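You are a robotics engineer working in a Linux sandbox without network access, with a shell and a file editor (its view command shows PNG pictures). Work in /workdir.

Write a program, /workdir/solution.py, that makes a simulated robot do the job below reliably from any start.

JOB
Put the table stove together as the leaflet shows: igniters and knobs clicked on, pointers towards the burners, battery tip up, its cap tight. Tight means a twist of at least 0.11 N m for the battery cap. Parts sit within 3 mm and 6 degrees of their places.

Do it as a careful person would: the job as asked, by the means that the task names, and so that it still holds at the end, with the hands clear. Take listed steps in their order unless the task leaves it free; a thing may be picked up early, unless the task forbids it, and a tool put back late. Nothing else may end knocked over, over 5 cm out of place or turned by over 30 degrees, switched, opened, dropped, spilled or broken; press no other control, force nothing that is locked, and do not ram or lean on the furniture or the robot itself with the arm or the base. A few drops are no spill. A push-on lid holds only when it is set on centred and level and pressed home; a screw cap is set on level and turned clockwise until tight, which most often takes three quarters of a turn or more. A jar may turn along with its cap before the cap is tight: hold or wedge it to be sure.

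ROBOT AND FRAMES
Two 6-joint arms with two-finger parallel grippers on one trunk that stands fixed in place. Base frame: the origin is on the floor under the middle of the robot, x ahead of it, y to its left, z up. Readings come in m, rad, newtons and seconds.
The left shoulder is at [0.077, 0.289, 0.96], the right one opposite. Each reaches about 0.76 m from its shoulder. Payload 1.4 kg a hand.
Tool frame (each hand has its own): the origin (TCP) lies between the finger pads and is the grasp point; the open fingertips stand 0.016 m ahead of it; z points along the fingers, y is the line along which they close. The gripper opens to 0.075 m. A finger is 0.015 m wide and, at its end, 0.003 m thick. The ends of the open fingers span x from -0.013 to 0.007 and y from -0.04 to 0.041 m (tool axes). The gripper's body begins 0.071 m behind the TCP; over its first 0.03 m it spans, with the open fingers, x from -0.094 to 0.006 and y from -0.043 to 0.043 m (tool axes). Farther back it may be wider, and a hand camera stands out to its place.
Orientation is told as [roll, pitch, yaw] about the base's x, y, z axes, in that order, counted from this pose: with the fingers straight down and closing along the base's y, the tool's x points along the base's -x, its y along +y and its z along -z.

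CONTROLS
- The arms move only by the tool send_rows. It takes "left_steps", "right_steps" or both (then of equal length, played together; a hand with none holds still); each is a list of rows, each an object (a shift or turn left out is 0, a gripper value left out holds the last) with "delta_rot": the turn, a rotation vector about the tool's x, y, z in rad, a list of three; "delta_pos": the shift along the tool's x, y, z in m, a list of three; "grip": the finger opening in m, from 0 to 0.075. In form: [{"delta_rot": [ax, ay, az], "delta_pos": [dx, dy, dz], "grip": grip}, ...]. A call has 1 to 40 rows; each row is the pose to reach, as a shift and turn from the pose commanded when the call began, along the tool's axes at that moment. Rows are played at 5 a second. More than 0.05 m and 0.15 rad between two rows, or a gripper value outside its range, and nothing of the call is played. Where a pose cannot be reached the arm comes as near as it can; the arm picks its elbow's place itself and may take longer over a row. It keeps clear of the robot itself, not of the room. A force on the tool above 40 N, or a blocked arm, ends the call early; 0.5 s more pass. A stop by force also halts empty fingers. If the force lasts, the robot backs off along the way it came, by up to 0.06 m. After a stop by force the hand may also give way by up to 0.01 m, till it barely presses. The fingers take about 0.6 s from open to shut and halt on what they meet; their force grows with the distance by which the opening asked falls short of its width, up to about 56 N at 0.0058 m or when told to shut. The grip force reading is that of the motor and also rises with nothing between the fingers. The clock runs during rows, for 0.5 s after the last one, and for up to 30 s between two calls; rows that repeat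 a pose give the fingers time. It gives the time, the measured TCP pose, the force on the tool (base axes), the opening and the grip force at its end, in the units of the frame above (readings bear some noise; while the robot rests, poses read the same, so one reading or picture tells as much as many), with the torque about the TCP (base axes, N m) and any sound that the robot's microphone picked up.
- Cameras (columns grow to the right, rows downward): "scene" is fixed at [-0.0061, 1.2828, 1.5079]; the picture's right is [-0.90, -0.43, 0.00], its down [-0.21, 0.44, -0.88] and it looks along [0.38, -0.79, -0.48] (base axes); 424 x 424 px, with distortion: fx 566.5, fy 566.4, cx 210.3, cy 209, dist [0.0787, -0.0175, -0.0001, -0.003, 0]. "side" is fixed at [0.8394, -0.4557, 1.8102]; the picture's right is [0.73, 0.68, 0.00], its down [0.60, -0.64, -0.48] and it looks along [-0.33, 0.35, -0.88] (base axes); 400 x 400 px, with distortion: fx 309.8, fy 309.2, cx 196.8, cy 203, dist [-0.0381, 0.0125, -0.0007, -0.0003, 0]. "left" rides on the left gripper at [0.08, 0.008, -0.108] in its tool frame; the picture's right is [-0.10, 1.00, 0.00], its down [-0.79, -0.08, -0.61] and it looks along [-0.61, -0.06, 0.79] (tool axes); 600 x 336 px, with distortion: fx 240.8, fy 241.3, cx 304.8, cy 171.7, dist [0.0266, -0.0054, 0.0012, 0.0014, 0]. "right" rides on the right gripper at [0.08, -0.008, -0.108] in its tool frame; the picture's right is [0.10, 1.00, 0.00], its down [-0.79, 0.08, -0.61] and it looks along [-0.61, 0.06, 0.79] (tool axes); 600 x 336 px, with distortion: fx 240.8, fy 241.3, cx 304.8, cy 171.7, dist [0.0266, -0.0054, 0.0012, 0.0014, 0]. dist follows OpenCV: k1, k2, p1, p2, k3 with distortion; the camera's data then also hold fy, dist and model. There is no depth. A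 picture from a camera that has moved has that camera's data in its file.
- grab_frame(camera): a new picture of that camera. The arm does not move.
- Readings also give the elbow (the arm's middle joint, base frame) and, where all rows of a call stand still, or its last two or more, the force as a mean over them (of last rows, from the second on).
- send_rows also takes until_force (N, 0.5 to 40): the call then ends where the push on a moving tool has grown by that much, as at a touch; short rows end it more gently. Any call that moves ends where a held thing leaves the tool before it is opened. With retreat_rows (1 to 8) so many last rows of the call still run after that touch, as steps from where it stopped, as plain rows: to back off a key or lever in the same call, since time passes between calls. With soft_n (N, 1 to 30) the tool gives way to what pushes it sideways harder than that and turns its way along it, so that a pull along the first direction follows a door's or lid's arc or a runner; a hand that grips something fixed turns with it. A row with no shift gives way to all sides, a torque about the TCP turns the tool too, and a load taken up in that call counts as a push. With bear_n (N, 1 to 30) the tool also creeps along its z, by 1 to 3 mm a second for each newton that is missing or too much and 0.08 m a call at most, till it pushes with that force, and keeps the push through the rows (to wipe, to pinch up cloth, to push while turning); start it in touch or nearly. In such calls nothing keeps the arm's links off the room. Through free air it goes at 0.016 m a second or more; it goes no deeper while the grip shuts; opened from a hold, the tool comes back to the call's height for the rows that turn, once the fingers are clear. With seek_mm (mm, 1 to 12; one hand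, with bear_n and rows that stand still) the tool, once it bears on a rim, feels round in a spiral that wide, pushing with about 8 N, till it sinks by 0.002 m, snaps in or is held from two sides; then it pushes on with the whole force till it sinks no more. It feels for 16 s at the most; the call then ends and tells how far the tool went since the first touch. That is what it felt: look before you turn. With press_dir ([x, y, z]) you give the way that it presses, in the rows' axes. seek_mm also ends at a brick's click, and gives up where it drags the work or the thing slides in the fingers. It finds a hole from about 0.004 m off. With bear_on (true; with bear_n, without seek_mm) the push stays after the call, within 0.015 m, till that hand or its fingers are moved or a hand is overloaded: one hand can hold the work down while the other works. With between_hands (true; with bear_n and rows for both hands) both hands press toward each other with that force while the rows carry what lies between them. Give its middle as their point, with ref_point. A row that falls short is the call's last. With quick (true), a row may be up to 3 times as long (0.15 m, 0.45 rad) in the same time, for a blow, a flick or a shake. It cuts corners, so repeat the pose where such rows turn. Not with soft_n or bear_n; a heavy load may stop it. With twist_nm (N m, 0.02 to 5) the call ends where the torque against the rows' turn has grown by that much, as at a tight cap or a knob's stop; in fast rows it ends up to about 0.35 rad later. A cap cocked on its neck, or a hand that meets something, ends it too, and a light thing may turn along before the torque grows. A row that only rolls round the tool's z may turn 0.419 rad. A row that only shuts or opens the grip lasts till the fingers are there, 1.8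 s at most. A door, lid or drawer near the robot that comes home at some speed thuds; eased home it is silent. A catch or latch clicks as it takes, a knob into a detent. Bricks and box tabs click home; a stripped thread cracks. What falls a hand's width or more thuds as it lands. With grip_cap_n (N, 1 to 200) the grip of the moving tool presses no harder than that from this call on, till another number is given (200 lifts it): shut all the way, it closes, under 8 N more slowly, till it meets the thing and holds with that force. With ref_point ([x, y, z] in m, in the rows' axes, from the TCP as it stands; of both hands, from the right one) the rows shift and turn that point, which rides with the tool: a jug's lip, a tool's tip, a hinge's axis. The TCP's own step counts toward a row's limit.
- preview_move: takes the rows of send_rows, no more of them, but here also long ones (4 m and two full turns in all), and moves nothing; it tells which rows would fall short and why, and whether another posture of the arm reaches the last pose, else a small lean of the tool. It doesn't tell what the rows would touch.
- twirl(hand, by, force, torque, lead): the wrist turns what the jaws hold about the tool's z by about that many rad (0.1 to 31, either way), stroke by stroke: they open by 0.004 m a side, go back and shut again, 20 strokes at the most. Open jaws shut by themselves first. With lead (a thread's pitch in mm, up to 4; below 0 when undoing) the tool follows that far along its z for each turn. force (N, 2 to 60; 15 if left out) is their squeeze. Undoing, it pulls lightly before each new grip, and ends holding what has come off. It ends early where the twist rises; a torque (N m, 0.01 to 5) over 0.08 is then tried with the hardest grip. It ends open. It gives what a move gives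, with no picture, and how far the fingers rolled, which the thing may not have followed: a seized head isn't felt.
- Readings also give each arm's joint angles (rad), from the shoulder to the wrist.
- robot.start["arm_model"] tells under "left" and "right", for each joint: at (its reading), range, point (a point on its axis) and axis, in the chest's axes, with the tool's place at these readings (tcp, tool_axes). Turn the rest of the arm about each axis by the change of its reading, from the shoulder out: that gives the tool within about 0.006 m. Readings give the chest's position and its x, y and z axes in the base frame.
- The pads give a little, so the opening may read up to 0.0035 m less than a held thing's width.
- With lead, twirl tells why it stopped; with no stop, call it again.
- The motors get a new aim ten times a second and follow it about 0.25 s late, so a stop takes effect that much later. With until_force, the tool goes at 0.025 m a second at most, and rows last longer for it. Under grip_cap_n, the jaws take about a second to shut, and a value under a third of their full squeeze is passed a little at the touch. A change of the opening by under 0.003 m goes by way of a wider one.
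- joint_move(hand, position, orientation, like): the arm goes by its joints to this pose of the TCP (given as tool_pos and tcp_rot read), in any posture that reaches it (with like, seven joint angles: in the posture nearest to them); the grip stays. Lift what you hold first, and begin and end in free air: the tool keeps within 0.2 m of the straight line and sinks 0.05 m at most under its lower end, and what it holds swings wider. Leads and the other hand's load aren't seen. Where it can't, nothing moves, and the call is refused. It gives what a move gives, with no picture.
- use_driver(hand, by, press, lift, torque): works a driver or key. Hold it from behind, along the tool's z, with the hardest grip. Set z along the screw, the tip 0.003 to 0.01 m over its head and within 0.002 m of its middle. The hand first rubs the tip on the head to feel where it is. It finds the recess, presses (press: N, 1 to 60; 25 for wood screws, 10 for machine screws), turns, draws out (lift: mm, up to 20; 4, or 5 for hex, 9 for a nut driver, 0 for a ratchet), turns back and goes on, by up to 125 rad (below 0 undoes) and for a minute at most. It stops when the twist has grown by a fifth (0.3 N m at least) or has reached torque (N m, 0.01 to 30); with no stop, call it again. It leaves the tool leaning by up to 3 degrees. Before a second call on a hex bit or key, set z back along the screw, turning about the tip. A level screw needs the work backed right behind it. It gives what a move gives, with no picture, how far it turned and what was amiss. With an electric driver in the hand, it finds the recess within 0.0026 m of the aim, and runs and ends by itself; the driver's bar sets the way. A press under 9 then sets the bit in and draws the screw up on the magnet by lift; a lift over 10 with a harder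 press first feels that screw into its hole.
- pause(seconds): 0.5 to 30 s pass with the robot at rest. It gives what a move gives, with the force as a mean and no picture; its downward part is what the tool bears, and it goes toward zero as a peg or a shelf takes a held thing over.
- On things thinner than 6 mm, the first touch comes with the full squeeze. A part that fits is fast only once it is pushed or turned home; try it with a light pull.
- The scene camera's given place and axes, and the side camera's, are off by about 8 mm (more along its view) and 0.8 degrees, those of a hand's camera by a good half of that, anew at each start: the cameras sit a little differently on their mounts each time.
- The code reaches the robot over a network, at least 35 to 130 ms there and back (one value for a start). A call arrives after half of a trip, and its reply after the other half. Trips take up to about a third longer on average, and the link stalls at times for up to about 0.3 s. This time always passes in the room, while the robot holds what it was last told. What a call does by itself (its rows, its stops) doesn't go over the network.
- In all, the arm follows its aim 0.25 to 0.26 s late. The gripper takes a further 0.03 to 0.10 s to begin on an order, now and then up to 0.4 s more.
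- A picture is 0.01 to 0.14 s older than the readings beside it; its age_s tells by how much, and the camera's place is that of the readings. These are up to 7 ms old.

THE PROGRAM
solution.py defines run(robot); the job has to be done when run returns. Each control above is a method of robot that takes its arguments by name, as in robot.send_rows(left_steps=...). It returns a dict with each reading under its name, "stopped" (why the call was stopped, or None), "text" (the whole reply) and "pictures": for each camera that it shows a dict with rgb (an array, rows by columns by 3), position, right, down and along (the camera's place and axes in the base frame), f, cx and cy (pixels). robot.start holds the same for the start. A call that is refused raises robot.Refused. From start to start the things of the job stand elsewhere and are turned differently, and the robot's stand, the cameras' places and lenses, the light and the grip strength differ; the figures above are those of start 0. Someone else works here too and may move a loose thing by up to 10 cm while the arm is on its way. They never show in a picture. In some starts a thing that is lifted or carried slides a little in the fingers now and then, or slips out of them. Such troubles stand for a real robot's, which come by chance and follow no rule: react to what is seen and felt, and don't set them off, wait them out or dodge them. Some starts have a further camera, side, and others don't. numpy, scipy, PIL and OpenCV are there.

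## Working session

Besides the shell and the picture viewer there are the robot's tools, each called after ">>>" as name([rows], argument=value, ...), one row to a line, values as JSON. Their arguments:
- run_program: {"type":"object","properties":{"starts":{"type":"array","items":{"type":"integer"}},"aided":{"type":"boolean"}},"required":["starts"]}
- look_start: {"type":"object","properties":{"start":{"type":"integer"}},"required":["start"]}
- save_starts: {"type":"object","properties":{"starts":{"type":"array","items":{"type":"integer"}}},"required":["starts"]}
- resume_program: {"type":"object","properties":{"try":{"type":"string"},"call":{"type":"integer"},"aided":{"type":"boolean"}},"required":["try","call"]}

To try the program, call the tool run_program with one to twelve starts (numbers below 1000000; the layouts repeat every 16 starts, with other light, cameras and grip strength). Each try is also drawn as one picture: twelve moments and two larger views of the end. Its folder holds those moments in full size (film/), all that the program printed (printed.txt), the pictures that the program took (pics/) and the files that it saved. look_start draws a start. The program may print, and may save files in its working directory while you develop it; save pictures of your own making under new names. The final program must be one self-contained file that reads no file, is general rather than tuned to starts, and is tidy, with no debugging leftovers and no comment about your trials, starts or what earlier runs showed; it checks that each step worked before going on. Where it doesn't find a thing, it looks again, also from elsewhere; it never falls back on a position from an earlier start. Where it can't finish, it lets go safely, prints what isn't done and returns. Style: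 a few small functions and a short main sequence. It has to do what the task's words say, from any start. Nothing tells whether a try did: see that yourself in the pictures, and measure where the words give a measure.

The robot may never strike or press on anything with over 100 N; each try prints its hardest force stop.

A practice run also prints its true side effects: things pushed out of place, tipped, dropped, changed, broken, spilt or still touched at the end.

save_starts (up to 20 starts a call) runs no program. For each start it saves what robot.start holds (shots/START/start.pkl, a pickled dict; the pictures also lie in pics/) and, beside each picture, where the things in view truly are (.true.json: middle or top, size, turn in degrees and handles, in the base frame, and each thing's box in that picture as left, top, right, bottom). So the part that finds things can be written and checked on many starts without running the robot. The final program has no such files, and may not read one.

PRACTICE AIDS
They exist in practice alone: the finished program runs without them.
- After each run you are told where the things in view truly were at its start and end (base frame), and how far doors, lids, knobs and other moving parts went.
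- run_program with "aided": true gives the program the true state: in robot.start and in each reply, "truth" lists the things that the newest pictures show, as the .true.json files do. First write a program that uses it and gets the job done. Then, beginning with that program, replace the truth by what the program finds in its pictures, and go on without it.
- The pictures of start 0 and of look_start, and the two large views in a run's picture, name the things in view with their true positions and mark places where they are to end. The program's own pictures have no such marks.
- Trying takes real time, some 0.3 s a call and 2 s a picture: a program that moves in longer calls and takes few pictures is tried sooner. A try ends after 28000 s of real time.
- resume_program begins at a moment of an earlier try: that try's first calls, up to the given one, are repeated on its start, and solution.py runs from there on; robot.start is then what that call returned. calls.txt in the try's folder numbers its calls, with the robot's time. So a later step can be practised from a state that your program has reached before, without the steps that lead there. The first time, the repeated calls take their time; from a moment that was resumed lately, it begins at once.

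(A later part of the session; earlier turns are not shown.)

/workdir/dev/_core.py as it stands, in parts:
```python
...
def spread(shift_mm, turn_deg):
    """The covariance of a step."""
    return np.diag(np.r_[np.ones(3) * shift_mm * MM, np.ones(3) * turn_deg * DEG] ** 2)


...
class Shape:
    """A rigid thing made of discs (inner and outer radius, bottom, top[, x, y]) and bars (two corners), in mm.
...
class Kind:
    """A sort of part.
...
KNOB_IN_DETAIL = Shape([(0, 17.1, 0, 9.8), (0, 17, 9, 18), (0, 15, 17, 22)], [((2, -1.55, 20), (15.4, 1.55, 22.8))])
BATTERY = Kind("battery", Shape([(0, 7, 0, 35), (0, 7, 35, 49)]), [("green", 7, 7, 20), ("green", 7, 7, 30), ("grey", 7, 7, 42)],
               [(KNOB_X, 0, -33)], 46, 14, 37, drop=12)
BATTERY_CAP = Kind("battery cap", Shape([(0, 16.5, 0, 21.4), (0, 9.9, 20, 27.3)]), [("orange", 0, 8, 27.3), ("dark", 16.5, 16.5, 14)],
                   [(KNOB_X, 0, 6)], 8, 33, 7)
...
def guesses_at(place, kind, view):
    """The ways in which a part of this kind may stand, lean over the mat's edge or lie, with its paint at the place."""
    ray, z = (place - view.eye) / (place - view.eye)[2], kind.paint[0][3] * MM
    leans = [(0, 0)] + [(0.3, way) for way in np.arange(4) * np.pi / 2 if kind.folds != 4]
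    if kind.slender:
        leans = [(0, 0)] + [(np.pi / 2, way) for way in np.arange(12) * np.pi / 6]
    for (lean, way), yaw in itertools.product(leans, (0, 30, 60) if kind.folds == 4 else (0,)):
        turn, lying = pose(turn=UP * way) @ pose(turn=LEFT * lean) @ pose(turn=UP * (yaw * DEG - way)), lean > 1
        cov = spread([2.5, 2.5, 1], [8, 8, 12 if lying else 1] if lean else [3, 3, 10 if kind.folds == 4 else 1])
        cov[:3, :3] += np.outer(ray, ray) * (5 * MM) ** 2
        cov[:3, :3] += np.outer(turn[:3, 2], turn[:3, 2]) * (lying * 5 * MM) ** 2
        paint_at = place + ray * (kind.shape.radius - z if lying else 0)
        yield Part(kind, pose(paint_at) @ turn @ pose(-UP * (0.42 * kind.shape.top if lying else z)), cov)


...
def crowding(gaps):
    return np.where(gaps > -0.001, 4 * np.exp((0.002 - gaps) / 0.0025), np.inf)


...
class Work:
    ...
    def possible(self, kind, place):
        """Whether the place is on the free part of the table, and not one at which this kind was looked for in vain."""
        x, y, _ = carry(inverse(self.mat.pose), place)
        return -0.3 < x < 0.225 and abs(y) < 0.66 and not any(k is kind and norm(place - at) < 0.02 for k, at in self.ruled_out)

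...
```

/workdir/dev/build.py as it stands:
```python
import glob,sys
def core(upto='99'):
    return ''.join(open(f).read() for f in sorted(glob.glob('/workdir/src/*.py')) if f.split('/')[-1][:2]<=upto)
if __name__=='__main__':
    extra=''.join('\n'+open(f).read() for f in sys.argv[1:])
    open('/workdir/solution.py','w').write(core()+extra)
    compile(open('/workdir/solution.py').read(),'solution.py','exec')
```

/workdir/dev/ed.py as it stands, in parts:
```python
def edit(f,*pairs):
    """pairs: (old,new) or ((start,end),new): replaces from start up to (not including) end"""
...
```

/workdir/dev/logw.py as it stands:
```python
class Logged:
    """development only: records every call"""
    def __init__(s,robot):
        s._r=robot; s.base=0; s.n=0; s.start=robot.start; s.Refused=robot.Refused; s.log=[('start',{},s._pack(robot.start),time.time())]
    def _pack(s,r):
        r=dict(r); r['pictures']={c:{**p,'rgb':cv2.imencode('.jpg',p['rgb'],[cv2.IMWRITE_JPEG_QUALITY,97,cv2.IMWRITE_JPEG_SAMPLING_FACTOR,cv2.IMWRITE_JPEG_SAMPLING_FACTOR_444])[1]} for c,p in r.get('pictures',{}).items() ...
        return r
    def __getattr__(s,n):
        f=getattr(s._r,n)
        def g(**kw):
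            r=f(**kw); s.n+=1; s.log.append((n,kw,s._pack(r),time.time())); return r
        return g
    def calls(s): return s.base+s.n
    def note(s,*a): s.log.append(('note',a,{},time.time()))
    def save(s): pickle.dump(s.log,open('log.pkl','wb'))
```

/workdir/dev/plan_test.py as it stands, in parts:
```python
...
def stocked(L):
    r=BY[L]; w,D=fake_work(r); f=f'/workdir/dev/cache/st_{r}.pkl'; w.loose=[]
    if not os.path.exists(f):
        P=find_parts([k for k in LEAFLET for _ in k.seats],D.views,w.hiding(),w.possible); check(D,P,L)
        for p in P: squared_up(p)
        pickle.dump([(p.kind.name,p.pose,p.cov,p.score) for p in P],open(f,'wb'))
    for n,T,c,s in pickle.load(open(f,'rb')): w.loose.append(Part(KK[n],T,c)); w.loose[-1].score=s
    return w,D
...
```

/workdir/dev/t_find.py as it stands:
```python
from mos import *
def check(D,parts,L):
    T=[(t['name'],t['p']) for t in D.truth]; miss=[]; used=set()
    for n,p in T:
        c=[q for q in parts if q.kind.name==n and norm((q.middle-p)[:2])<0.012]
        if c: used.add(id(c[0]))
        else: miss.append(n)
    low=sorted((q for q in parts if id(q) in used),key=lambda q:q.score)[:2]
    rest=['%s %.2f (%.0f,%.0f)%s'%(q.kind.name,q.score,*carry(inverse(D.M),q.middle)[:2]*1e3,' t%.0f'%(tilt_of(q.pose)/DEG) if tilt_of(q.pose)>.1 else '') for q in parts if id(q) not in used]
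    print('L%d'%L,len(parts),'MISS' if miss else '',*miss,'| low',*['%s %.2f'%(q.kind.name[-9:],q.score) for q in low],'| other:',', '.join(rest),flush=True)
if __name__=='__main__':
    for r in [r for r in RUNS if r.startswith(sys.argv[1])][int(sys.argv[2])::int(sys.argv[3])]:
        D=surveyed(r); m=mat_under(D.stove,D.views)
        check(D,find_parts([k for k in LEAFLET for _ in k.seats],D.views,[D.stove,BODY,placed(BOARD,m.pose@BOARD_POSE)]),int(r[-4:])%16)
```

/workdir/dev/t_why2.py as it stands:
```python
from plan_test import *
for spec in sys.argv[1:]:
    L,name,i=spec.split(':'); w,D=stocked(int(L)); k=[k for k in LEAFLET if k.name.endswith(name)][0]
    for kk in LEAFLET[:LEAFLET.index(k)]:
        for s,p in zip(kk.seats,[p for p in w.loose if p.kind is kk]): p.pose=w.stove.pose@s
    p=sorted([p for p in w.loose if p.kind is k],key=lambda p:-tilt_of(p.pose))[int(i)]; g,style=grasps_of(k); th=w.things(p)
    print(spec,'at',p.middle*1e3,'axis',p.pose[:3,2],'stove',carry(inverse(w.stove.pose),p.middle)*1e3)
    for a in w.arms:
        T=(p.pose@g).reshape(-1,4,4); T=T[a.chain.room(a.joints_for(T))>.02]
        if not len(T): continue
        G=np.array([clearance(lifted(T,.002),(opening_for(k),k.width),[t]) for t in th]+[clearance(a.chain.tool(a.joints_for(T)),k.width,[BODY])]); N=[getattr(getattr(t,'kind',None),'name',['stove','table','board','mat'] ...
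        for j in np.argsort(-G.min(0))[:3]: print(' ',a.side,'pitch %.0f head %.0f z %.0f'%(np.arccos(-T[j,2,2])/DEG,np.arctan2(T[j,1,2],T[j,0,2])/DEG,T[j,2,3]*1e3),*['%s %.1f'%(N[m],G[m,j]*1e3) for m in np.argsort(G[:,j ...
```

View /workdir/v/a.png

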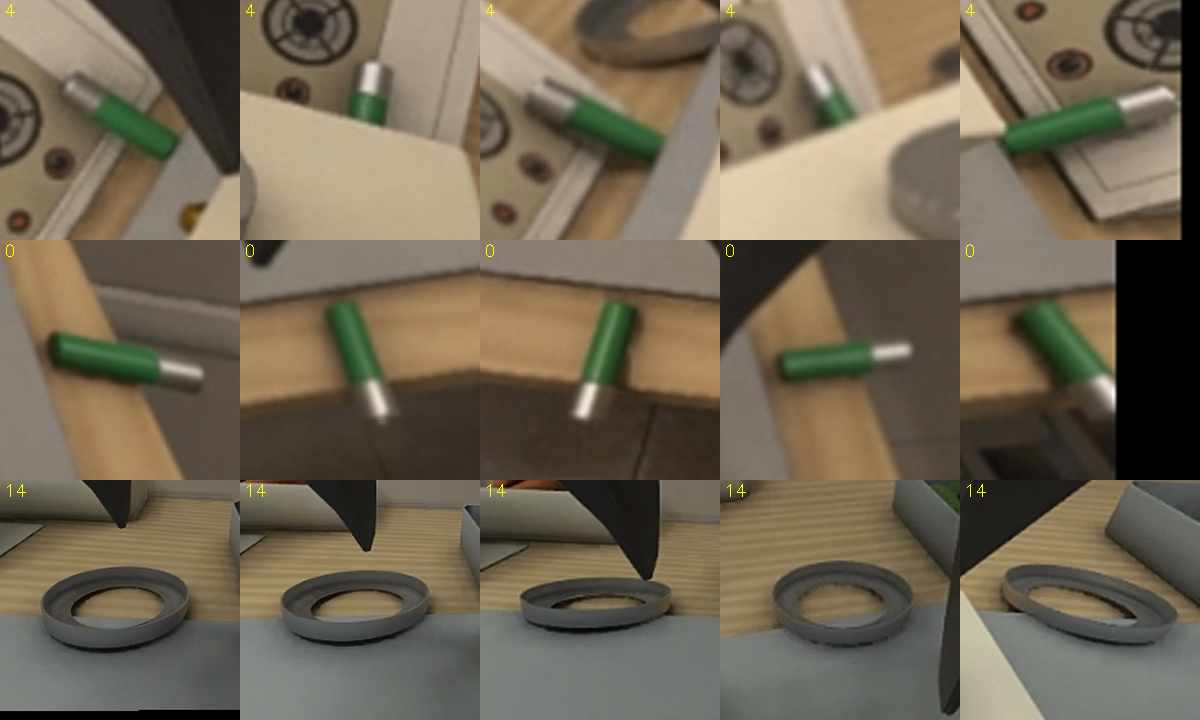

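```bash
cd /workdir; cat > /tmp/e1.py <<'EOF'
import sys; sys.path.insert(0,'/workdir/dev')
from ed import edit
edit('src/25_things.py',
 ('''BATTERY = Kind("battery", Shape([(0, 7, 0, 35), (0, 7, 35, 49)]), [("green", 7, 7, 20), ("green", 7, 7, 30), ("grey", 7, 7, 42)],
''','''BATTERY = Kind("battery", Shape([(0, 7, 0, 35), (0, 7, 35, 49)]),
               [("green", 7, 7, 20), ("green", 7, 7, 5), ("green", 7, 7, 10), ("grey", 7, 7, 40), ("grey", 7, 7, 44)],
'''))
edit('src/35_finding.py',
 ('''leans = [(0, 0)] + [(np.pi / 2, way) for way in np.arange(12) * np.pi / 6]''','''leans = [(0, 0)] + [(lean, way) for lean, ways in ((np.pi / 2, 12), (0.8, 6)) for way in np.arange(ways) * 2 * np.pi / ways]'''),
 ('cov = spread([2.5, 2.5, 1], [8, 8, 12 if lying else 1] if lean else','cov = spread([2.5, 2.5, 1], [8, 8, 12 if kind.slender else 1] if lean else'))
edit('src/70_plan.py',('np.where(gaps > -0.001,','np.where(gaps > -0.0035,'))
EOF
python /tmp/e1.py; rm dev/cache/st_*{1008,1012,1015,1018,1038}.pkl; python dev/plan_test.py 0 7 3 > /tmp/a.txt 2>&1 & python dev/plan_test.py 4 14 > /tmp/b.txt 2>&1; wait; cat /tmp/a.txt /tmp/b.txt | cut -c1-260; python dev/t_why2.py 4:battery:0 0:battery:0; python -m pyflakes dev/_core.py 2>&1 | head
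```

```text
L0 18  | low igniter 0.39 battery 0.45 | other: knob 0.75 (556,-297), battery cap 0.75 (381,194), igniter 0.43 (518,-231)
L0 9s L8 R6 L3 R3 L2 R2 L3 R3 L7 R8 L1 R1 L3 R4 L1 R2 L5 L2 l120
L7 18 MISS igniter | low rner base 0.57 urner cap 0.60 | other: knob 0.80 (324,-466), battery cap 0.79 (396,-312), igniter 0.45 (359,-269), igniter 0.45 (620,440) t90
L7 35s L5 R7 R3 XX L2 R2 L4 R3 L7 R6 L1 R0 L4 R3 L2 R1 R1 R1 r135
L3 31s L7 R6 R29 R3 R4 R2 L3 R2 L7 R6 L0 R0 L4 R3 L1 R1 R2 L2 r135
L4 18  | low igniter 0.32 battery 0.35 | other: knob 0.81 (346,-513), battery cap 0.77 (388,-300), igniter 0.43 (447,171)
L4 28s L7 R6 L2 R3 L2 R2 L6 R3 L8 R8 L0 R1 R3 R3 L2 R1 R13R2 R1 r135
L14 18 MISS igniter | low rner base 0.57 pill ring 0.59 | other: battery cap 0.68 (351,-49), knob 0.67 (356,-357), igniter 0.33 (375,288), igniter 0.31 (797,230) t92
L14 33s L6 R10 L2 XX L2 R2 L4 R3 L10 R8 L1 R2 L4 R3 L1 R1 R2 R2 r120
4:battery:0 at [ 693.68 -256.99  778.42] axis [0.69 0.01 0.72] stove [ 181.57 -172.2   -26.58]
  right pitch 53 head 40 z 799 board 11.3 stove 19.8
  right pitch 62 head 35 z 797 mat 7.4 stove 11.6
  right pitch 69 head 49 z 796 mat -5.6 table 4.4
0:battery:0 at [331.34  11.84 748.14] axis [-1.    0.03  0.03] stove [-221.89  -23.11  -56.86]
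  left pitch 8 head -2 z 761 table 6.9 mat 32.5
  left pitch 18 head -2 z 761 table 6.8 body 27.7
  left pitch 23 head -2 z 761 table 6.8 body 17.9
  right pitch 8 head -2 z 761 table 6.9 mat 32.5
  right pitch 18 head -2 z 761 table 6.8 body 11.3
  right pitch 18 head -2 z 761 table 6.8 body 8.7
python3.13: No module named pyflakes
```

```bash
cd /workdir
python dev/build.py dev/logw.py dev/run_dev.py; cat dev/cfg.json
```

```text
{}
```

>>> run_program(starts=[1040,1042,1053,1055])

```text
start 1040: the program ran to its end; ended at 2531 s after 1096 calls; force stops 0; side effects: none; picture: runs/017_start1040/film.png
truly, at the start (base frame, m): table stove body middle [0.574, 0.03, 0.788], turned -90.0 degrees; large spill ring middle [0.699, 0.329, 0.756], turned -10.0 degrees; large burner base middle [0.528, 0.28, 0.761], turned -90.0 degrees; large flame ring middle [0.479, 0.417, 0.756], turned 6.0 degrees; large burner cap middle [0.443, 0.56, 0.754], turned -104.0 degrees; large pan support middle [0.619, 0.548, 0.778], turned -85.0 degrees; knob collar middle [0.402, 0.45, 0.754], turned 43.0 degrees; small spill ring middle [0.653, -0.26, 0.756], turned -90.0 degrees; small burner base middle [0.382, -0.301, 0.761], turned 6.0 degrees; small flame ring middle [0.355, -0.173, 0.751], turned -103.0 degrees; small burner cap middle [0.387, -0.394, 0.757], turned 25.0 degrees; small pan support middle [0.629, -0.445, 0.778], turned 81.0 degrees; knob collar middle [0.492, -0.448, 0.754], turned 52.0 degrees; battery middle [0.341, 0.007, 0.747], turned -91.0 degrees; igniter middle [0.415, -0.136, 0.762], turned -139.0 degrees; control knob middle [0.36, 0.31, 0.757], turned 80.0 degrees
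truly, at the end (base frame, m): table stove body middle [0.575, 0.03, 0.788], turned -90.0 degrees; large spill ring middle [0.597, 0.125, 0.811], turned -55.0 degrees; large burner base middle [0.596, 0.125, 0.819], turned -76.0 degrees; large flame ring middle [0.597, 0.125, 0.832], turned -70.0 degrees; large burner cap middle [0.597, 0.125, 0.839], turned 153.0 degrees; large pan support middle [0.597, 0.125, 0.833], turned 180.0 degrees; knob collar middle [0.488, 0.126, 0.809], turned -17.0 degrees; small spill ring middle [0.597, -0.065, 0.811], turned -77.0 degrees; small burner base middle [0.596, -0.065, 0.819], turned -22.0 degrees; small flame ring middle [0.596, -0.065, 0.832], turned -131.0 degrees; small burner cap middle [0.596, -0.065, 0.839], turned 129.0 degrees; small pan support middle [0.597, -0.065, 0.833], turned 90.0 degrees; knob collar middle [0.489, -0.064, 0.809], turned 141.0 degrees; battery middle [0.488, 0.03, 0.797], turned -134.0 degrees; igniter middle [0.559, 0.125, 0.83], turned -126.0 degrees; control knob middle [0.488, 0.125, 0.825], turned -95.0 degrees

start 1042: the program ran to its end; ended at 2965 s after 1181 calls; force stops 3, the hardest at 53 N; side effects: none; picture: runs/017_start1042/film.png
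truly, at the start (base frame, m): table stove body middle [0.474, -0.02, 0.788], turned -90.0 degrees; large spill ring middle [0.553, 0.27, 0.756], turned -90.0 degrees; large burner base middle [0.428, 0.23, 0.761], turned -90.0 degrees; large flame ring middle [0.402, 0.329, 0.756], turned -177.0 degrees; large burner cap middle [0.406, 0.435, 0.757], turned -5.0 degrees; large pan support middle [0.538, 0.425, 0.778], turned -90.0 degrees; knob collar middle [0.288, 0.326, 0.754], turned 33.0 degrees; small spill ring middle [0.537, -0.314, 0.756], turned 167.0 degrees; small burner base middle [0.259, -0.23, 0.751], turned 159.0 degrees; small flame ring middle [0.318, -0.441, 0.756], turned -79.0 degrees; small burner cap middle [0.388, -0.534, 0.757], turned 63.0 degrees; small pan support middle [0.538, -0.465, 0.778], turned -90.0 degrees; knob collar middle [0.342, -0.308, 0.754], turned 65.0 degrees; battery middle [0.306, 0.019, 0.775], turned -151.0 degrees; igniter middle [0.246, 0.056, 0.746], turned 91.0 degrees; control knob middle [0.29, 0.456, 0.761], turned 63.0 degrees
truly, at the end (base frame, m): table stove body middle [0.474, -0.02, 0.788], turned -90.0 degrees; large spill ring middle [0.496, 0.075, 0.811], turned -125.0 degrees; large burner base middle [0.496, 0.075, 0.819], turned -46.0 degrees; large flame ring middle [0.495, 0.075, 0.832], turned -132.0 degrees; large burner cap middle [0.495, 0.075, 0.839], turned 99.0 degrees; large pan support middle [0.496, 0.076, 0.833], turned -90.0 degrees; knob collar middle [0.387, 0.075, 0.809], turned 31.0 degrees; small spill ring middle [0.494, -0.115, 0.811], turned 180.0 degrees; small burner base middle [0.495, -0.115, 0.819], turned 98.0 degrees; small flame ring middle [0.495, -0.114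, 0.832], turned -80.0 degrees; small burner cap middle [0.494, -0.114, 0.839], turned -59.0 degrees; small pan support middle [0.496, -0.115, 0.833], turned 0.0 degrees; knob collar middle [0.387, -0.115, 0.809], turned 93.0 degrees; battery middle [0.387, -0.02, 0.797], turned 161.0 degrees; igniter middle [0.364, 0.018, 0.811], turned -125.0 degrees; control knob middle [0.387, 0.075, 0.825], turned -89.0 degrees

start 1053: the program ran to its end; ended at 3858 s after 1566 calls; force stops 0; side effects: none; picture: runs/017_start1053/film.png
truly, at the start (base frame, m): table stove body middle [0.474, 0.08, 0.788], turned -90.0 degrees; large spill ring middle [0.553, 0.37, 0.756], turned -90.0 degrees; large burner base middle [0.438, 0.337, 0.761], turned -96.0 degrees; large flame ring middle [0.306, 0.312, 0.756], turned 83.0 degrees; large burner cap middle [0.367, 0.561, 0.757], turned 28.0 degrees; large pan support middle [0.538, 0.525, 0.778], turned -90.0 degrees; knob collar middle [0.315, 0.438, 0.754], turned 160.0 degrees; small spill ring middle [0.553, -0.21, 0.756], turned -90.0 degrees; small burner base middle [0.433, -0.194, 0.761], turned 96.0 degrees; small flame ring middle [0.309, -0.388, 0.756], turned 54.0 degrees; small burner cap middle [0.346, -0.318, 0.757], turned -100.0 degrees; small pan support middle [0.515, -0.355, 0.778], turned -8.0 degrees; knob collar middle [0.344, -0.249, 0.754], turned -161.0 degrees; battery middle [0.326, 0.222, 0.775], turned 144.0 degrees; igniter middle [0.252, 0.359, 0.752], turned -139.0 degrees; control knob middle [0.259, 0.16, 0.756], turned -6.0 degrees
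truly, at the end (base frame, m): table stove body middle [0.474, 0.08, 0.788], turned -90.0 degrees; large spill ring middle [0.496, 0.175, 0.811], turned -98.0 degrees; large burner base middle [0.495, 0.174, 0.819], turned -91.0 degrees; large flame ring middle [0.495, 0.175, 0.832], turned 150.0 degrees; large burner cap middle [0.495, 0.174, 0.839], turned 153.0 degrees; large pan support middle [0.496, 0.174, 0.833], turned 180.0 degrees; knob collar middle [0.387, 0.175, 0.809], turned 133.0 degrees; small spill ring middle [0.495, -0.015, 0.811], turned -53.0 degrees; small burner base middle [0.495, -0.015, 0.819], turned 115.0 degrees; small flame ring middle [0.495, -0.016, 0.832], turned 177.0 degrees; small burner cap middle [0.495, -0.016, 0.839], turned -7.0 degrees; small pan support middle [0.496, -0.015, 0.833], turned 90.0 degrees; knob collar middle [0.388, -0.014, 0.809], turned -81.0 degrees; battery middle [0.388, 0.081, 0.797], turned 72.0 degrees; igniter middle [0.393, 0.235, 0.817], turned -64.0 degrees; control knob middle [0.387, 0.175, 0.825], turned -87.0 degrees

start 1055: the program ran to its end; ended at 1588 s after 725 calls; force stops 0; side effects: none; picture: runs/017_start1055/film.png
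truly, at the start (base frame, m): table stove body middle [0.474, -0.07, 0.788], turned -90.0 degrees; large spill ring middle [0.553, 0.22, 0.756], turned -90.0 degrees; large burner base middle [0.428, 0.18, 0.761], turned -90.0 degrees; large flame ring middle [0.39, 0.26, 0.756], turned -63.0 degrees; large burner cap middle [0.319, 0.362, 0.757], turned 129.0 degrees; large pan support middle [0.536, 0.413, 0.778], turned 157.0 degrees; knob collar middle [0.289, 0.145, 0.754], turned 38.0 degrees; small spill ring middle [0.53, -0.333, 0.756], turned 92.0 degrees; small burner base middle [0.421, -0.512, 0.761], turned 111.0 degrees; small flame ring middle [0.403, -0.437, 0.756], turned 136.0 degrees; small burner cap middle [0.311, -0.548, 0.757], turned -154.0 degrees; small pan support middle [0.538, -0.515, 0.778], turned -90.0 degrees; knob collar middle [0.4, -0.325, 0.754], turned 76.0 degrees; battery middle [0.318, -0.276, 0.775], turned 60.0 degrees; igniter middle [0.328, -0.147, 0.762], turned -56.0 degrees; control knob middle [0.651, 0.273, 0.751], turned -85.0 degrees
truly, at the end (base frame, m): table stove body middle [0.474, -0.07, 0.788], turned -90.0 degrees; large spill ring middle [0.496, 0.025, 0.811], turned -103.0 degrees; large burner base middle [0.496, 0.025, 0.819], turned -59.0 degrees; large flame ring middle [0.496, 0.024, 0.832], turned -34.0 degrees; large burner cap middle [0.496, 0.024, 0.839], turned -6.0 degrees; large pan support middle [0.496, 0.025, 0.833], turned 90.0 degrees; knob collar middle [0.387, 0.024, 0.809], turned -53.0 degrees; small spill ring middle [0.495, -0.166, 0.811], turned 121.0 degrees; small burner base middle [0.496, -0.166, 0.819], turned 158.0 degrees; small flame ring middle [0.496, -0.166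, 0.832], turned -133.0 degrees; small burner cap middle [0.496, -0.166, 0.839], turned -63.0 degrees; small pan support middle [0.496, -0.165, 0.833], turned 0.0 degrees; knob collar middle [0.387, -0.165, 0.809], turned -13.0 degrees; battery middle [0.387, -0.07, 0.797], turned 46.0 degrees; igniter middle [0.458, 0.025, 0.83], turned -26.0 degrees; control knob middle [0.387, -0.165, 0.825], turned -91.0 degrees
```

```bash
cd /workdir; cat dev/sm.py dev/tr.sh; python dev/sm.py 017
```

```text
import sys,glob,re,collections
for d in sorted(glob.glob('/workdir/runs/%s*/trace.txt'%sys.argv[1])):
    s=int(d.split('start')[1].split('/')[0]); L=open(d).read().split('\n'); parts=collections.OrderedDict(); k=None; stock=''
    for l in L:
        m=re.match(r'(\d+) == (\d+)',l)
        if m: k=int(m[2]); parts[k]=[l]
        elif k is not None: parts[k].append(l)
        elif ' stock ' in l: stock=l.split()[2]
    print('##',s,'L%d'%(s%16),'stock',stock,[l for l in L if 'END' in l])
    for k,ls in parts.items():
        tr=[re.sub(r'^\d+ TROUBLE \w+ (the |it )?','',l)[:int(sys.argv[2]) if len(sys.argv)>2 else 32] for l in ls if 'TROUBLE' in l and ' fit_part' not in l and ' go ' not in l or 'TROUBLE go' in l]
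        tr+=['sitsF' for l in ls if 'sits False' in l]+['EXC '+l[-80:] for l in ls if 'Error' in l]+['insF' for l in ls if 'inspect False' in l]+['leg' for l in ls if re.search('plan .* False',l)][:1]
        if tr: print('  ',k,'FAIL' if any('FAILED' in l for l in ls) else 'ok',', '.join('%s x%d'%x if x[1]>1 else x[0] for x in collections.Counter(tr).items()))
#!/bin/bash
# RUN K [exclude pattern] [max lines]
sed -n "/== $2 /,/== $(($2+1)) /p" /workdir/runs/$1/trace.txt | grep -v "${3:-  stove\|  appr\|  recheck}" | sed 's/  */ /g' | cut -c1-130 | head -${4:-45}
## 1040 L0 stock 18 ['1093 END cpu 270']
   7 ok has been moved x2
   11 ok has been moved x2
   16 FAIL arm was stopped on its way x6, no grasp brings it to its place, has been moved x2, sitsF, insF x3
## 1042 L2 stock 18 ['1181 END cpu 641']
   3 FAIL has been moved x6, arm was stopped: stopped in row  x2, no grasp brings it to its place x3, insF x9, leg
   4 ok arm was stopped on its way
   6 ok grasp missed it
   10 ok arm was stopped on its way x2
   16 ok insF, leg
## 1053 L13 stock 18 ['1566 END cpu 1202']
   1 ok no grasp brings it to its place x2, insF
   2 ok insF x4
   3 FAIL no grasp brings it to its place x7, was not found x3, has been moved x2, insF x40, leg
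## 1055 L15 stock 18 ['725 END cpu 157']
```

View /workdir/runs/017_start1055/film.png

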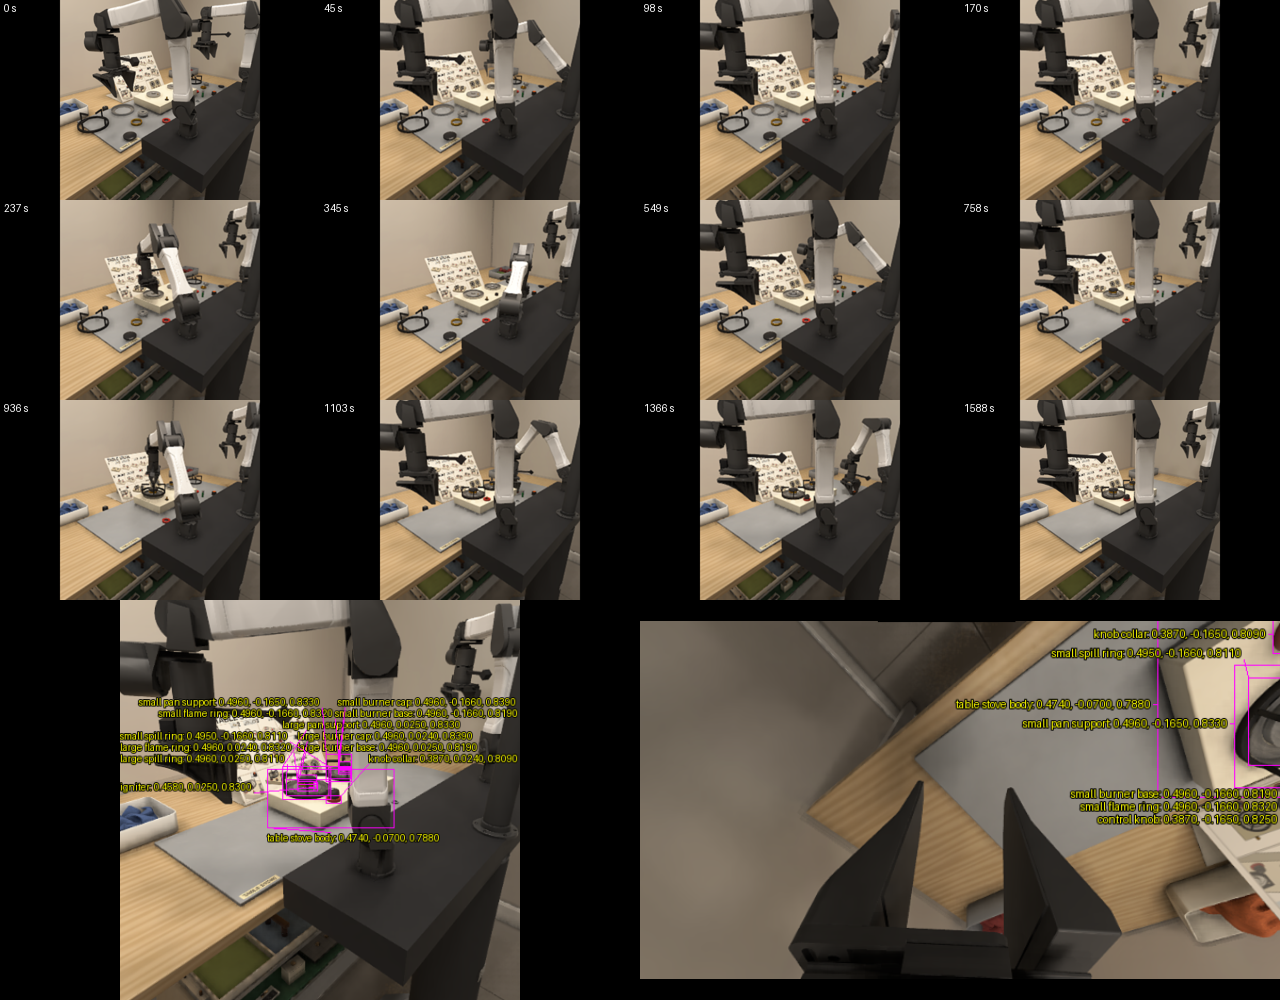

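```bash
cd /workdir; dev/tr.sh 017_start1040 16 "  stove\|  appr" 70; cat runs/017_start1055/printed.txt | tail -5; ls runs/017_start1055
```

```text
723 == 16 battery cpu 137
723 plan left 6.5 True
728 inspect True 0.58 moved 1.0 -1.0 1.5 at 352.7 9.2 748.3 tilt 89
728 plan right 5.0 True
730 send t1612 F 0.0 0.5 1.7 Mz 0.06 row 18 (row 18: the arm would meet the robot's body; short by 0.041 m and 0.105 rad) []
730 TROUBLE go the arm was stopped on its way
730 TROUBLE pick the arm was stopped on its way
730 plan left 5.1 True
735 inspect True 0.60 moved 0.5 0.3 -0.2 at 353.2 9.5 748.1 tilt 89
735 plan left 5.3 True
736 send t1638 F 1.8 -4.0 -2.5 Mz 0.00 row 8 (row 8: the arm would meet the robot's body; short by 0.01 m and 0.087 rad) []
736 TROUBLE go the arm was stopped on its way
736 TROUBLE pick the arm was stopped on its way
736 plan left 9.2 True
740 inspect True 0.60 moved -0.1 1.4 0.1 at 353.2 11.0 748.2 tilt 89
740 plan left 9.1 True
741 send t1653 F 1.9 -3.3 -1.1 Mz 0.01 row 7 (row 7: the arm would meet the robot's body; short by 0.005 m and 0.052 rad) []
741 TROUBLE go the arm was stopped on its way
741 TROUBLE pick the arm was stopped on its way
741 plan right 9.9 True
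746 inspect True 0.61 moved 0.7 2.7 -2.2 at 353.9 13.8 746.0 tilt 89
746 plan right 9.3 True
750 recheck 0.88 sur 3.7 step -0.0 4.2 -1.2 
752 recheck 0.73 sur 1.4 step -0.4 0.7 -0.5 
754 recheck 0.76 sur 0.9 step 0.1 0.3 -0.5 
756 picked right z 744.1 pitch 70 gap 12.8
759 load 0.79 sur 0.8 step -0.1 0.4 -0.6 at -4.9 -6.8 73.1 tilt 0.8 gap 12.8
763 load 0.85 sur 0.9 step 0.9 2.5 0.1 at -0.5 3.4 63.4 tilt 3.2 gap 12.8 SLID
768 load 0.81 sur 0.3 step -0.1 -0.0 -0.1 at 0.3 -0.2 50.2 tilt 0.1 gap 12.8
771 ease 0.3 0.4 2.1
771 send {'bear_n': 3} t1728 F -2.3 -0.4 5.5 Mz -0.06 []
772 load 0.81 sur 0.4 step -0.3 -0.3 -0.3 at 9.2 8.8 45.9 tilt 3.3 gap 12.8 UNSURE
774 ease 1.0 0.0 3.2
774 send {'bear_n': 8, 'seek_mm': 5} t1749 F 2.2 1.9 6.5 Mz -0.06 went -3.2 -4.9 -1.5
775 load 0.08 sur 0.3 step -0.2 0.0 0.1 at 26.2 13.5 31.0 tilt 16.4 gap 12.8 UNSURE
778 load 0.85 sur 0.4 step -0.1 0.3 0.3 at 27.6 16.9 61.4 tilt 16.3 gap 12.8
781 load 0.87 sur 0.4 step 0.1 0.4 0.1 at -3.1 1.1 63.3 tilt 0.6 gap 12.8
784 load 0.81 sur 0.2 step -0.1 -0.1 -0.1 at 0.4 -1.1 51.5 tilt 0.5 gap 12.8
787 send {'bear_n': 3} t1772 F 0.1 -0.6 6.4 Mz -0.07 []
788 load 0.80 sur 0.3 step -0.3 -0.1 -0.2 at 10.2 6.4 45.6 tilt 3.6 gap 12.8 UNSURE
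790 ease 0.9 -0.1 3.4
790 send {'bear_n': 8, 'seek_mm': 5} t1793 F 2.8 2.9 6.3 Mz -0.05 went -2.6 -2.9 -1.5
791 load 0.02 sur 0.1 step -0.1 -0.0 0.1 at 27.1 13.7 31.4 tilt 16.8 gap 12.8 UNSURE
793 load 0.84 sur 0.6 step -0.1 0.3 0.3 at 27.7 14.7 61.4 tilt 17.8 gap 12.8
795 load 0.81 sur 0.5 step -0.1 0.4 0.1 at 1.3 2.0 63.3 tilt 0.5 gap 12.8
797 load 0.77 sur 0.3 step -0.2 0.1 -0.1 at -0.1 -1.1 49.9 tilt 0.7 gap 12.8
800 send {'bear_n': 3} t1809 F 0.6 2.1 3.5 Mz 0.01 []
801 load 0.31 sur 0.2 step -0.2 0.0 0.0 at 2.8 5.8 18.6 tilt 1.9 gap 12.8 UNSURE
803 ease 3.3 -3.5 3.3
803 send {'bear_n': 8, 'seek_mm': 5} t1829 F 2.9 -6.6 11.6 Mz 0.73 went -2.7 -0.7 -1.8
804 load 0.01 sur 0.1 step 0.1 -0.0 0.1 at 9.9 11.3 10.0 tilt 15.1 gap 12.9 UNSURE
807 sits False 0.00 0.0 0.0 0.0 tilt 0.0 yaw 0.0
807 plan left 5.6 True
812 inspect False 0.61 moved 0.0 0.0 0.0 at 485.1 44.0 782.0 tilt 15
818 search 3 False False
867 search 24 True 0.28 732.1 -438.2 810.1
867 plan right 17.2 True
871 inspect False 0.28 moved 0.0 0.0 0.0 at 731.1 -413.7 810.9 tilt 92
921 search 24 True 0.30 749.8 -425.7 814.0
921 TROUBLE plan no grasp brings it to its place
925 inspect False 0.30 moved 0.0 0.0 0.0 at 727.3 -417.1 809.7 tilt 80
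974 search 24 True 0.36 718.7 -427.7 816.9
974 plan right 2.0 True
982 inspect True 0.31 moved -1.9 0.3 1.8 at 738.8 -452.1 813.3 tilt 78
982 inspect True 0.31 moved 8.7 -45.5 1.5 at 738.8 -452.1 813.3 tilt 78
982 plan right 2.8 True
985 TROUBLE recheck it has been moved
985 TROUBLE pick it has been moved
985 TROUBLE fit_part it has been moved
985 FAILED 16 it has been moved
calls.txt
cp00.pkl
cp01.pkl
cp02.pkl
cp03.pkl
cp04.pkl
cp05.pkl
cp06.pkl
cp07.pkl
cp08.pkl
cp09.pkl
cp10.pkl
cp11.pkl
cp12.pkl
cp13.pkl
cp14.pkl
cp15.pkl
cp16.pkl
cp17.pkl
cp18.pkl
film
film.png
log.pkl
pics
printed.txt
solution.py
trace.txt
```

```bash
cd /workdir; dev/tr.sh 017_start1042 3 "  stove\|  appr" 60; echo; dev/tr.sh 017_start1053 1 "  stove\|  appr\|load\|recheck" 14;  dev/tr.sh 017_start1053 2 "  stove\|  appr\|load\|recheck" 22; dev/tr.sh 017_start1053 3 "  stove\|  appr" 36
```

```text
164 == 3 igniter cpu 67
164 plan left 25.3 False
168 inspect True 0.31 moved 0.3 0.3 -2.5 at 257.8 52.9 746.2 tilt 88
168 plan right 35.7 False
173 recheck 0.71 sur 1.1 step 0.3 -1.1 -0.6 
175 recheck 0.71 sur 0.7 step 0.1 -0.3 -0.0 
180 recheck 0.73 sur 1.0 step 0.3 -0.0 -0.5 
185 recheck 0.61 sur 1.9 step 0.4 0.5 -0.7 
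188 picked right z 745.7 pitch 110 gap 10.6
190 load 0.72 sur 1.2 step -0.8 0.6 2.2 at -81.8 -55.0 19.6 tilt 84.2 gap 10.6 SLID
192 load 0.51 sur 0.3 step -0.1 -0.0 0.1 at -82.8 -56.5 6.5 tilt 89.3 gap 10.6
195 load 0.67 sur 0.3 step 0.0 -0.0 0.1 at -81.7 -57.6 0.7 tilt 90.3 gap 10.6
198 plan right 6.3 True
206 inspect True 0.23 moved -9.0 -0.9 -1.5 at 312.0 -1.6 804.6 tilt 0
206 inspect True 0.23 moved -56.0 -20.2 5.6 at 312.0 -1.6 804.6 tilt 0
206 plan right 1.3 True
209 recheck 0.39 sur 4.2 step -6.9 6.5 -12.4 
211 recheck 0.30 sur 2.3 step -1.0 2.2 -3.5 
213 TROUBLE recheck it has been moved
213 TROUBLE pick it has been moved
213 plan right 5.0 True
217 inspect True 0.28 moved -0.6 6.0 -7.6 at 304.3 13.1 781.3 tilt 0
217 plan right 9.5 True
220 recheck 0.39 sur 1.4 step 1.5 0.1 -0.6 
222 recheck 0.42 sur 0.7 step 0.3 0.0 0.4 
224 recheck 0.42 sur 0.7 step 0.3 0.1 0.2 
226 picked right z 781.2 pitch 5 gap 12.9
228 load 0.47 sur 1.0 step 0.8 -1.2 -0.2 at -2.3 -1.3 39.4 tilt 4.4 gap 12.9 SLID
233 load 0.40 sur 0.3 step 0.0 -0.1 -0.1 at 0.2 -1.7 38.5 tilt 0.6 gap 12.9
238 load 0.45 sur 0.3 step 0.1 -0.2 0.0 at 1.0 1.4 39.4 tilt 2.1 gap 12.9
243 load 0.42 sur 0.5 step 0.1 -0.2 0.0 at 1.5 4.8 38.6 tilt 2.4 gap 12.9
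246 send t634 F 2.4 0.3 3.8 Mz 0.01 stopped in row 8 (right hand): the force on the tool passed its limit at 40 N (the readings ar
246 TROUBLE approach the arm was stopped: stopped in row 8 (right hand): the force on the tool passed its limit at 40 N (the readi
246 TROUBLE place the arm was stopped: stopped in row 8 (right hand): the force on the tool passed its limit at 40 N (the readings
248 load 0.27 sur 1.8 step -0.7 1.8 0.8 at -19.7 -18.2 19.3 tilt 10.9 gap 12.6
253 load 0.32 sur 1.6 step 0.6 -1.5 -0.7 at -14.0 -29.4 17.4 tilt 11.1 gap 12.6
258 load 0.35 sur 1.6 step 0.6 -1.5 -0.7 at -13.6 -30.0 17.4 tilt 11.2 gap 12.6
263 load 0.20 sur 0.3 step 0.0 -0.2 -0.1 at -13.8 -29.6 16.5 tilt 11.4 gap 12.6
268 load 0.33 sur 1.5 step 0.6 -1.5 -0.7 at -14.0 -29.4 16.9 tilt 11.2 gap 12.6
275 send t722 F 0.6 1.5 3.7 Mz -0.02 stopped in row 2 (right hand): the force on the tool passed its limit at 40 N (the readings a
276 plan right 1.4 True
284 inspect False 0.30 moved 0.0 0.0 0.0 at 401.2 -50.7 829.2 tilt 0
284 inspect False 0.30 moved -44.1 104.3 -3.4 at 401.2 -50.7 829.2 tilt 0
290 search 3 True 0.35 630.8 104.4 811.1
290 plan left 6.9 True
295 inspect False 0.35 moved 0.0 0.0 0.0 at 636.8 115.4 811.2 tilt 90
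301 search 3 True 0.30 624.0 469.7 752.9
301 TROUBLE plan no grasp brings it to its place
304 inspect True 0.26 moved -20.1 4.5 2.5 at 603.6 486.5 757.1 tilt 98
304 plan left 39.0 False
308 TROUBLE recheck it has been moved
308 TROUBLE pick it has been moved
308 plan left 40.6 False
337 inspect True 0.22 moved 1.7 0.7 5.5 at 678.9 -9.4 772.2 tilt 91
337 inspect True 0.22 moved 93.5 -58.5 0.2 at 678.9 -9.4 772.2 tilt 91
337 inspect True 0.22 moved 70.5 25.9 3.2 at 678.9 -9.4 772.2 tilt 91
337 inspect True 0.22 moved 24.7 -166.4 11.6 at 678.9 -9.4 772.2 tilt 91
337 inspect True 0.22 moved 67.7 -245.3 6.3 at 678.9 -9.4 772.2 tilt 91
337 inspect True 0.22 moved 0.3 -209.7 7.7 at 678.9 -9.4 772.2 tilt 91
337 inspect True 0.22 moved 46.1 -532.2 3.0 at 678.9 -9.4 772.2 tilt 91

109 == 1 small spill ring cpu 61
109 plan right 5.5 True
114 inspect True 0.53 moved 9.3 13.0 -14.2 at 578.2 -207.6 733.9 tilt 0
114 TROUBLE plan no grasp brings it to its place
114 TROUBLE plan no grasp brings it to its place
118 inspect False 0.53 moved 0.0 0.0 0.0 at 578.2 -207.6 733.9 tilt 0
124 search 3 True 0.58 576.9 -212.9 752.9
124 plan right 7.7 True
128 inspect True 0.56 moved 1.0 2.2 1.2 at 577.9 -210.8 747.9 tilt 0
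128 plan right 6.5 True
141 picked right z 749.3 pitch 5 gap 3.3
152 send {'bear_n': 3} t349 F 3.1 2.1 4.3 Mz 0.00 []
155 send {'bear_n': 8, 'seek_mm': 5} t362 F -2.3 -1.8 -1.2 Mz -0.02 stopped in row 8 (right hand): it sank and bears again, or is 
159 sits True 0.71 -0.4 -0.8 -0.1 tilt 0.3 yaw -0.1
159 == 2 igniter cpu 77
159 plan left 1.7 True
164 inspect True 0.40 moved 0.5 -1.2 -1.9 at 239.6 339.0 740.4 tilt 0
164 plan left 2.0 True
174 picked left z 740.1 pitch 10 gap 11.0
184 send {'bear_n': 3} t428 F -1.4 -0.7 3.4 Mz 0.07 []
186 push -0.0 -0.0 -8.0 F 3.1 -3.3 8.2 moved -0.2 -0.2 -0.7 
187 push -0.0 -0.0 -13.0 F 1.3 -2.4 10.4 moved -0.5 0.0 -1.8 
188 push -0.0 -0.0 -19.0 F 1.3 -3.5 16.4 moved -1.3 -1.9 -3.0 
189 push -0.0 -0.0 -25.0 F -0.1 -2.0 20.6 moved -2.5 -1.8 -4.5 
199 send {'bear_n': 3} t450 F -0.8 -0.4 3.4 Mz 0.07 []
201 push -0.0 -0.0 -8.0 F 1.1 -0.7 6.9 moved -0.3 -1.0 -0.6 
202 push -0.0 -0.0 -13.0 F 1.5 -1.5 10.1 moved -0.5 -0.8 -1.6 
203 push -0.0 -0.0 -19.0 F -0.8 -0.8 15.1 moved -1.2 -0.8 -2.9 
204 push -0.0 -0.0 -25.0 F -1.2 -1.4 21.3 moved -1.7 -1.6 -4.0 
214 send {'bear_n': 3} t472 F -1.4 -0.3 5.8 Mz 0.06 []
216 push -0.0 -0.0 -8.0 F 2.2 -2.8 6.4 moved -0.1 -0.7 -0.5 
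217 push -0.0 -0.0 -13.0 F 2.2 -3.0 11.1 moved -0.2 -0.5 -1.7 
218 push -0.0 -0.0 -19.0 F -2.1 -0.3 16.6 moved -1.1 -1.1 -3.0 
219 push -0.0 -0.0 -25.0 F 0.0 -2.2 20.9 moved -2.4 -1.5 -4.4 
221 TROUBLE place it did not go home
231 plan left 1.9 True
282 == 3 igniter cpu 115
331 search 24 True 0.31 646.9 -4.4 762.6
331 TROUBLE plan no grasp brings it to its place
354 inspect False 0.20 moved 0.0 0.0 0.0 at 668.0 -117.8 759.4 tilt 91
354 inspect False 0.20 moved 44.6 -74.6 -11.4 at 668.0 -117.8 759.4 tilt 91
354 inspect False 0.20 moved 29.1 -103.4 -10.6 at 668.0 -117.8 759.4 tilt 91
354 inspect False 0.20 moved -0.1 -7.9 1.6 at 668.0 -117.8 759.4 tilt 91
354 inspect False 0.20 moved 41.0 -81.5 -7.2 at 668.0 -117.8 759.4 tilt 91
354 inspect False 0.20 moved 20.9 -100.9 -3.3 at 668.0 -117.8 759.4 tilt 91
360 search 3 True 0.25 659.2 37.0 761.8
360 TROUBLE plan no grasp brings it to its place
365 inspect False 0.25 moved 0.0 0.0 0.0 at 650.1 36.8 753.3 tilt 47
414 search 24 True 0.39 129.0 515.8 759.6
414 plan left 1.6 True
423 inspect False 0.27 moved 0.0 0.0 0.0 at 261.9 481.1 750.2 tilt 90
423 inspect False 0.27 moved 133.5 -47.2 -9.4 at 261.9 481.1 750.2 tilt 90
472 search 24 True 0.29 624.3 -389.4 753.0
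472 TROUBLE plan no grasp brings it to its place
494 inspect False 0.24 moved 0.0 0.0 0.0 at 600.6 -47.3 774.0 tilt 46
494 inspect False 0.24 moved -22.7 -72.8 14.7 at 600.6 -47.3 774.0 tilt 46
494 inspect False 0.24 moved -67.2 -187.1 8.1 at 600.6 -47.3 774.0 tilt 46
494 inspect False 0.24 moved -36.4 6.6 11.1 at 600.6 -47.3 774.0 tilt 46
494 inspect False 0.24 moved -37.2 102.5 14.3 at 600.6 -47.3 774.0 tilt 46
494 inspect False 0.24 moved -14.7 342.2 29.6 at 600.6 -47.3 774.0 tilt 46
494 TROUBLE find it was not found
543 search 24 True 0.28 255.9 564.3 749.2
543 plan left 31.0 True
552 inspect False 0.29 moved 0.0 0.0 0.0 at 282.5 327.4 745.5 tilt 0
552 inspect False 0.29 moved 26.6 -236.8 8.8 at 282.5 327.4 745.5 tilt 0
558 search 3 True 0.35 263.8 500.1 818.9
558 plan left 1.6 True
562 inspect False 0.35 moved 0.0 0.0 0.0 at 263.8 500.1 806.4 tilt 0
611 search 24 True 0.33 572.1 764.4 810.6
611 plan left 10.8 False
622 inspect False 0.28 moved 0.0 0.0 0.0 at 557.7 736.1 804.5 tilt 87
622 inspect False 0.28 moved -17.9 50.4 -11.6 at 557.7 736.1 804.5 tilt 87
```

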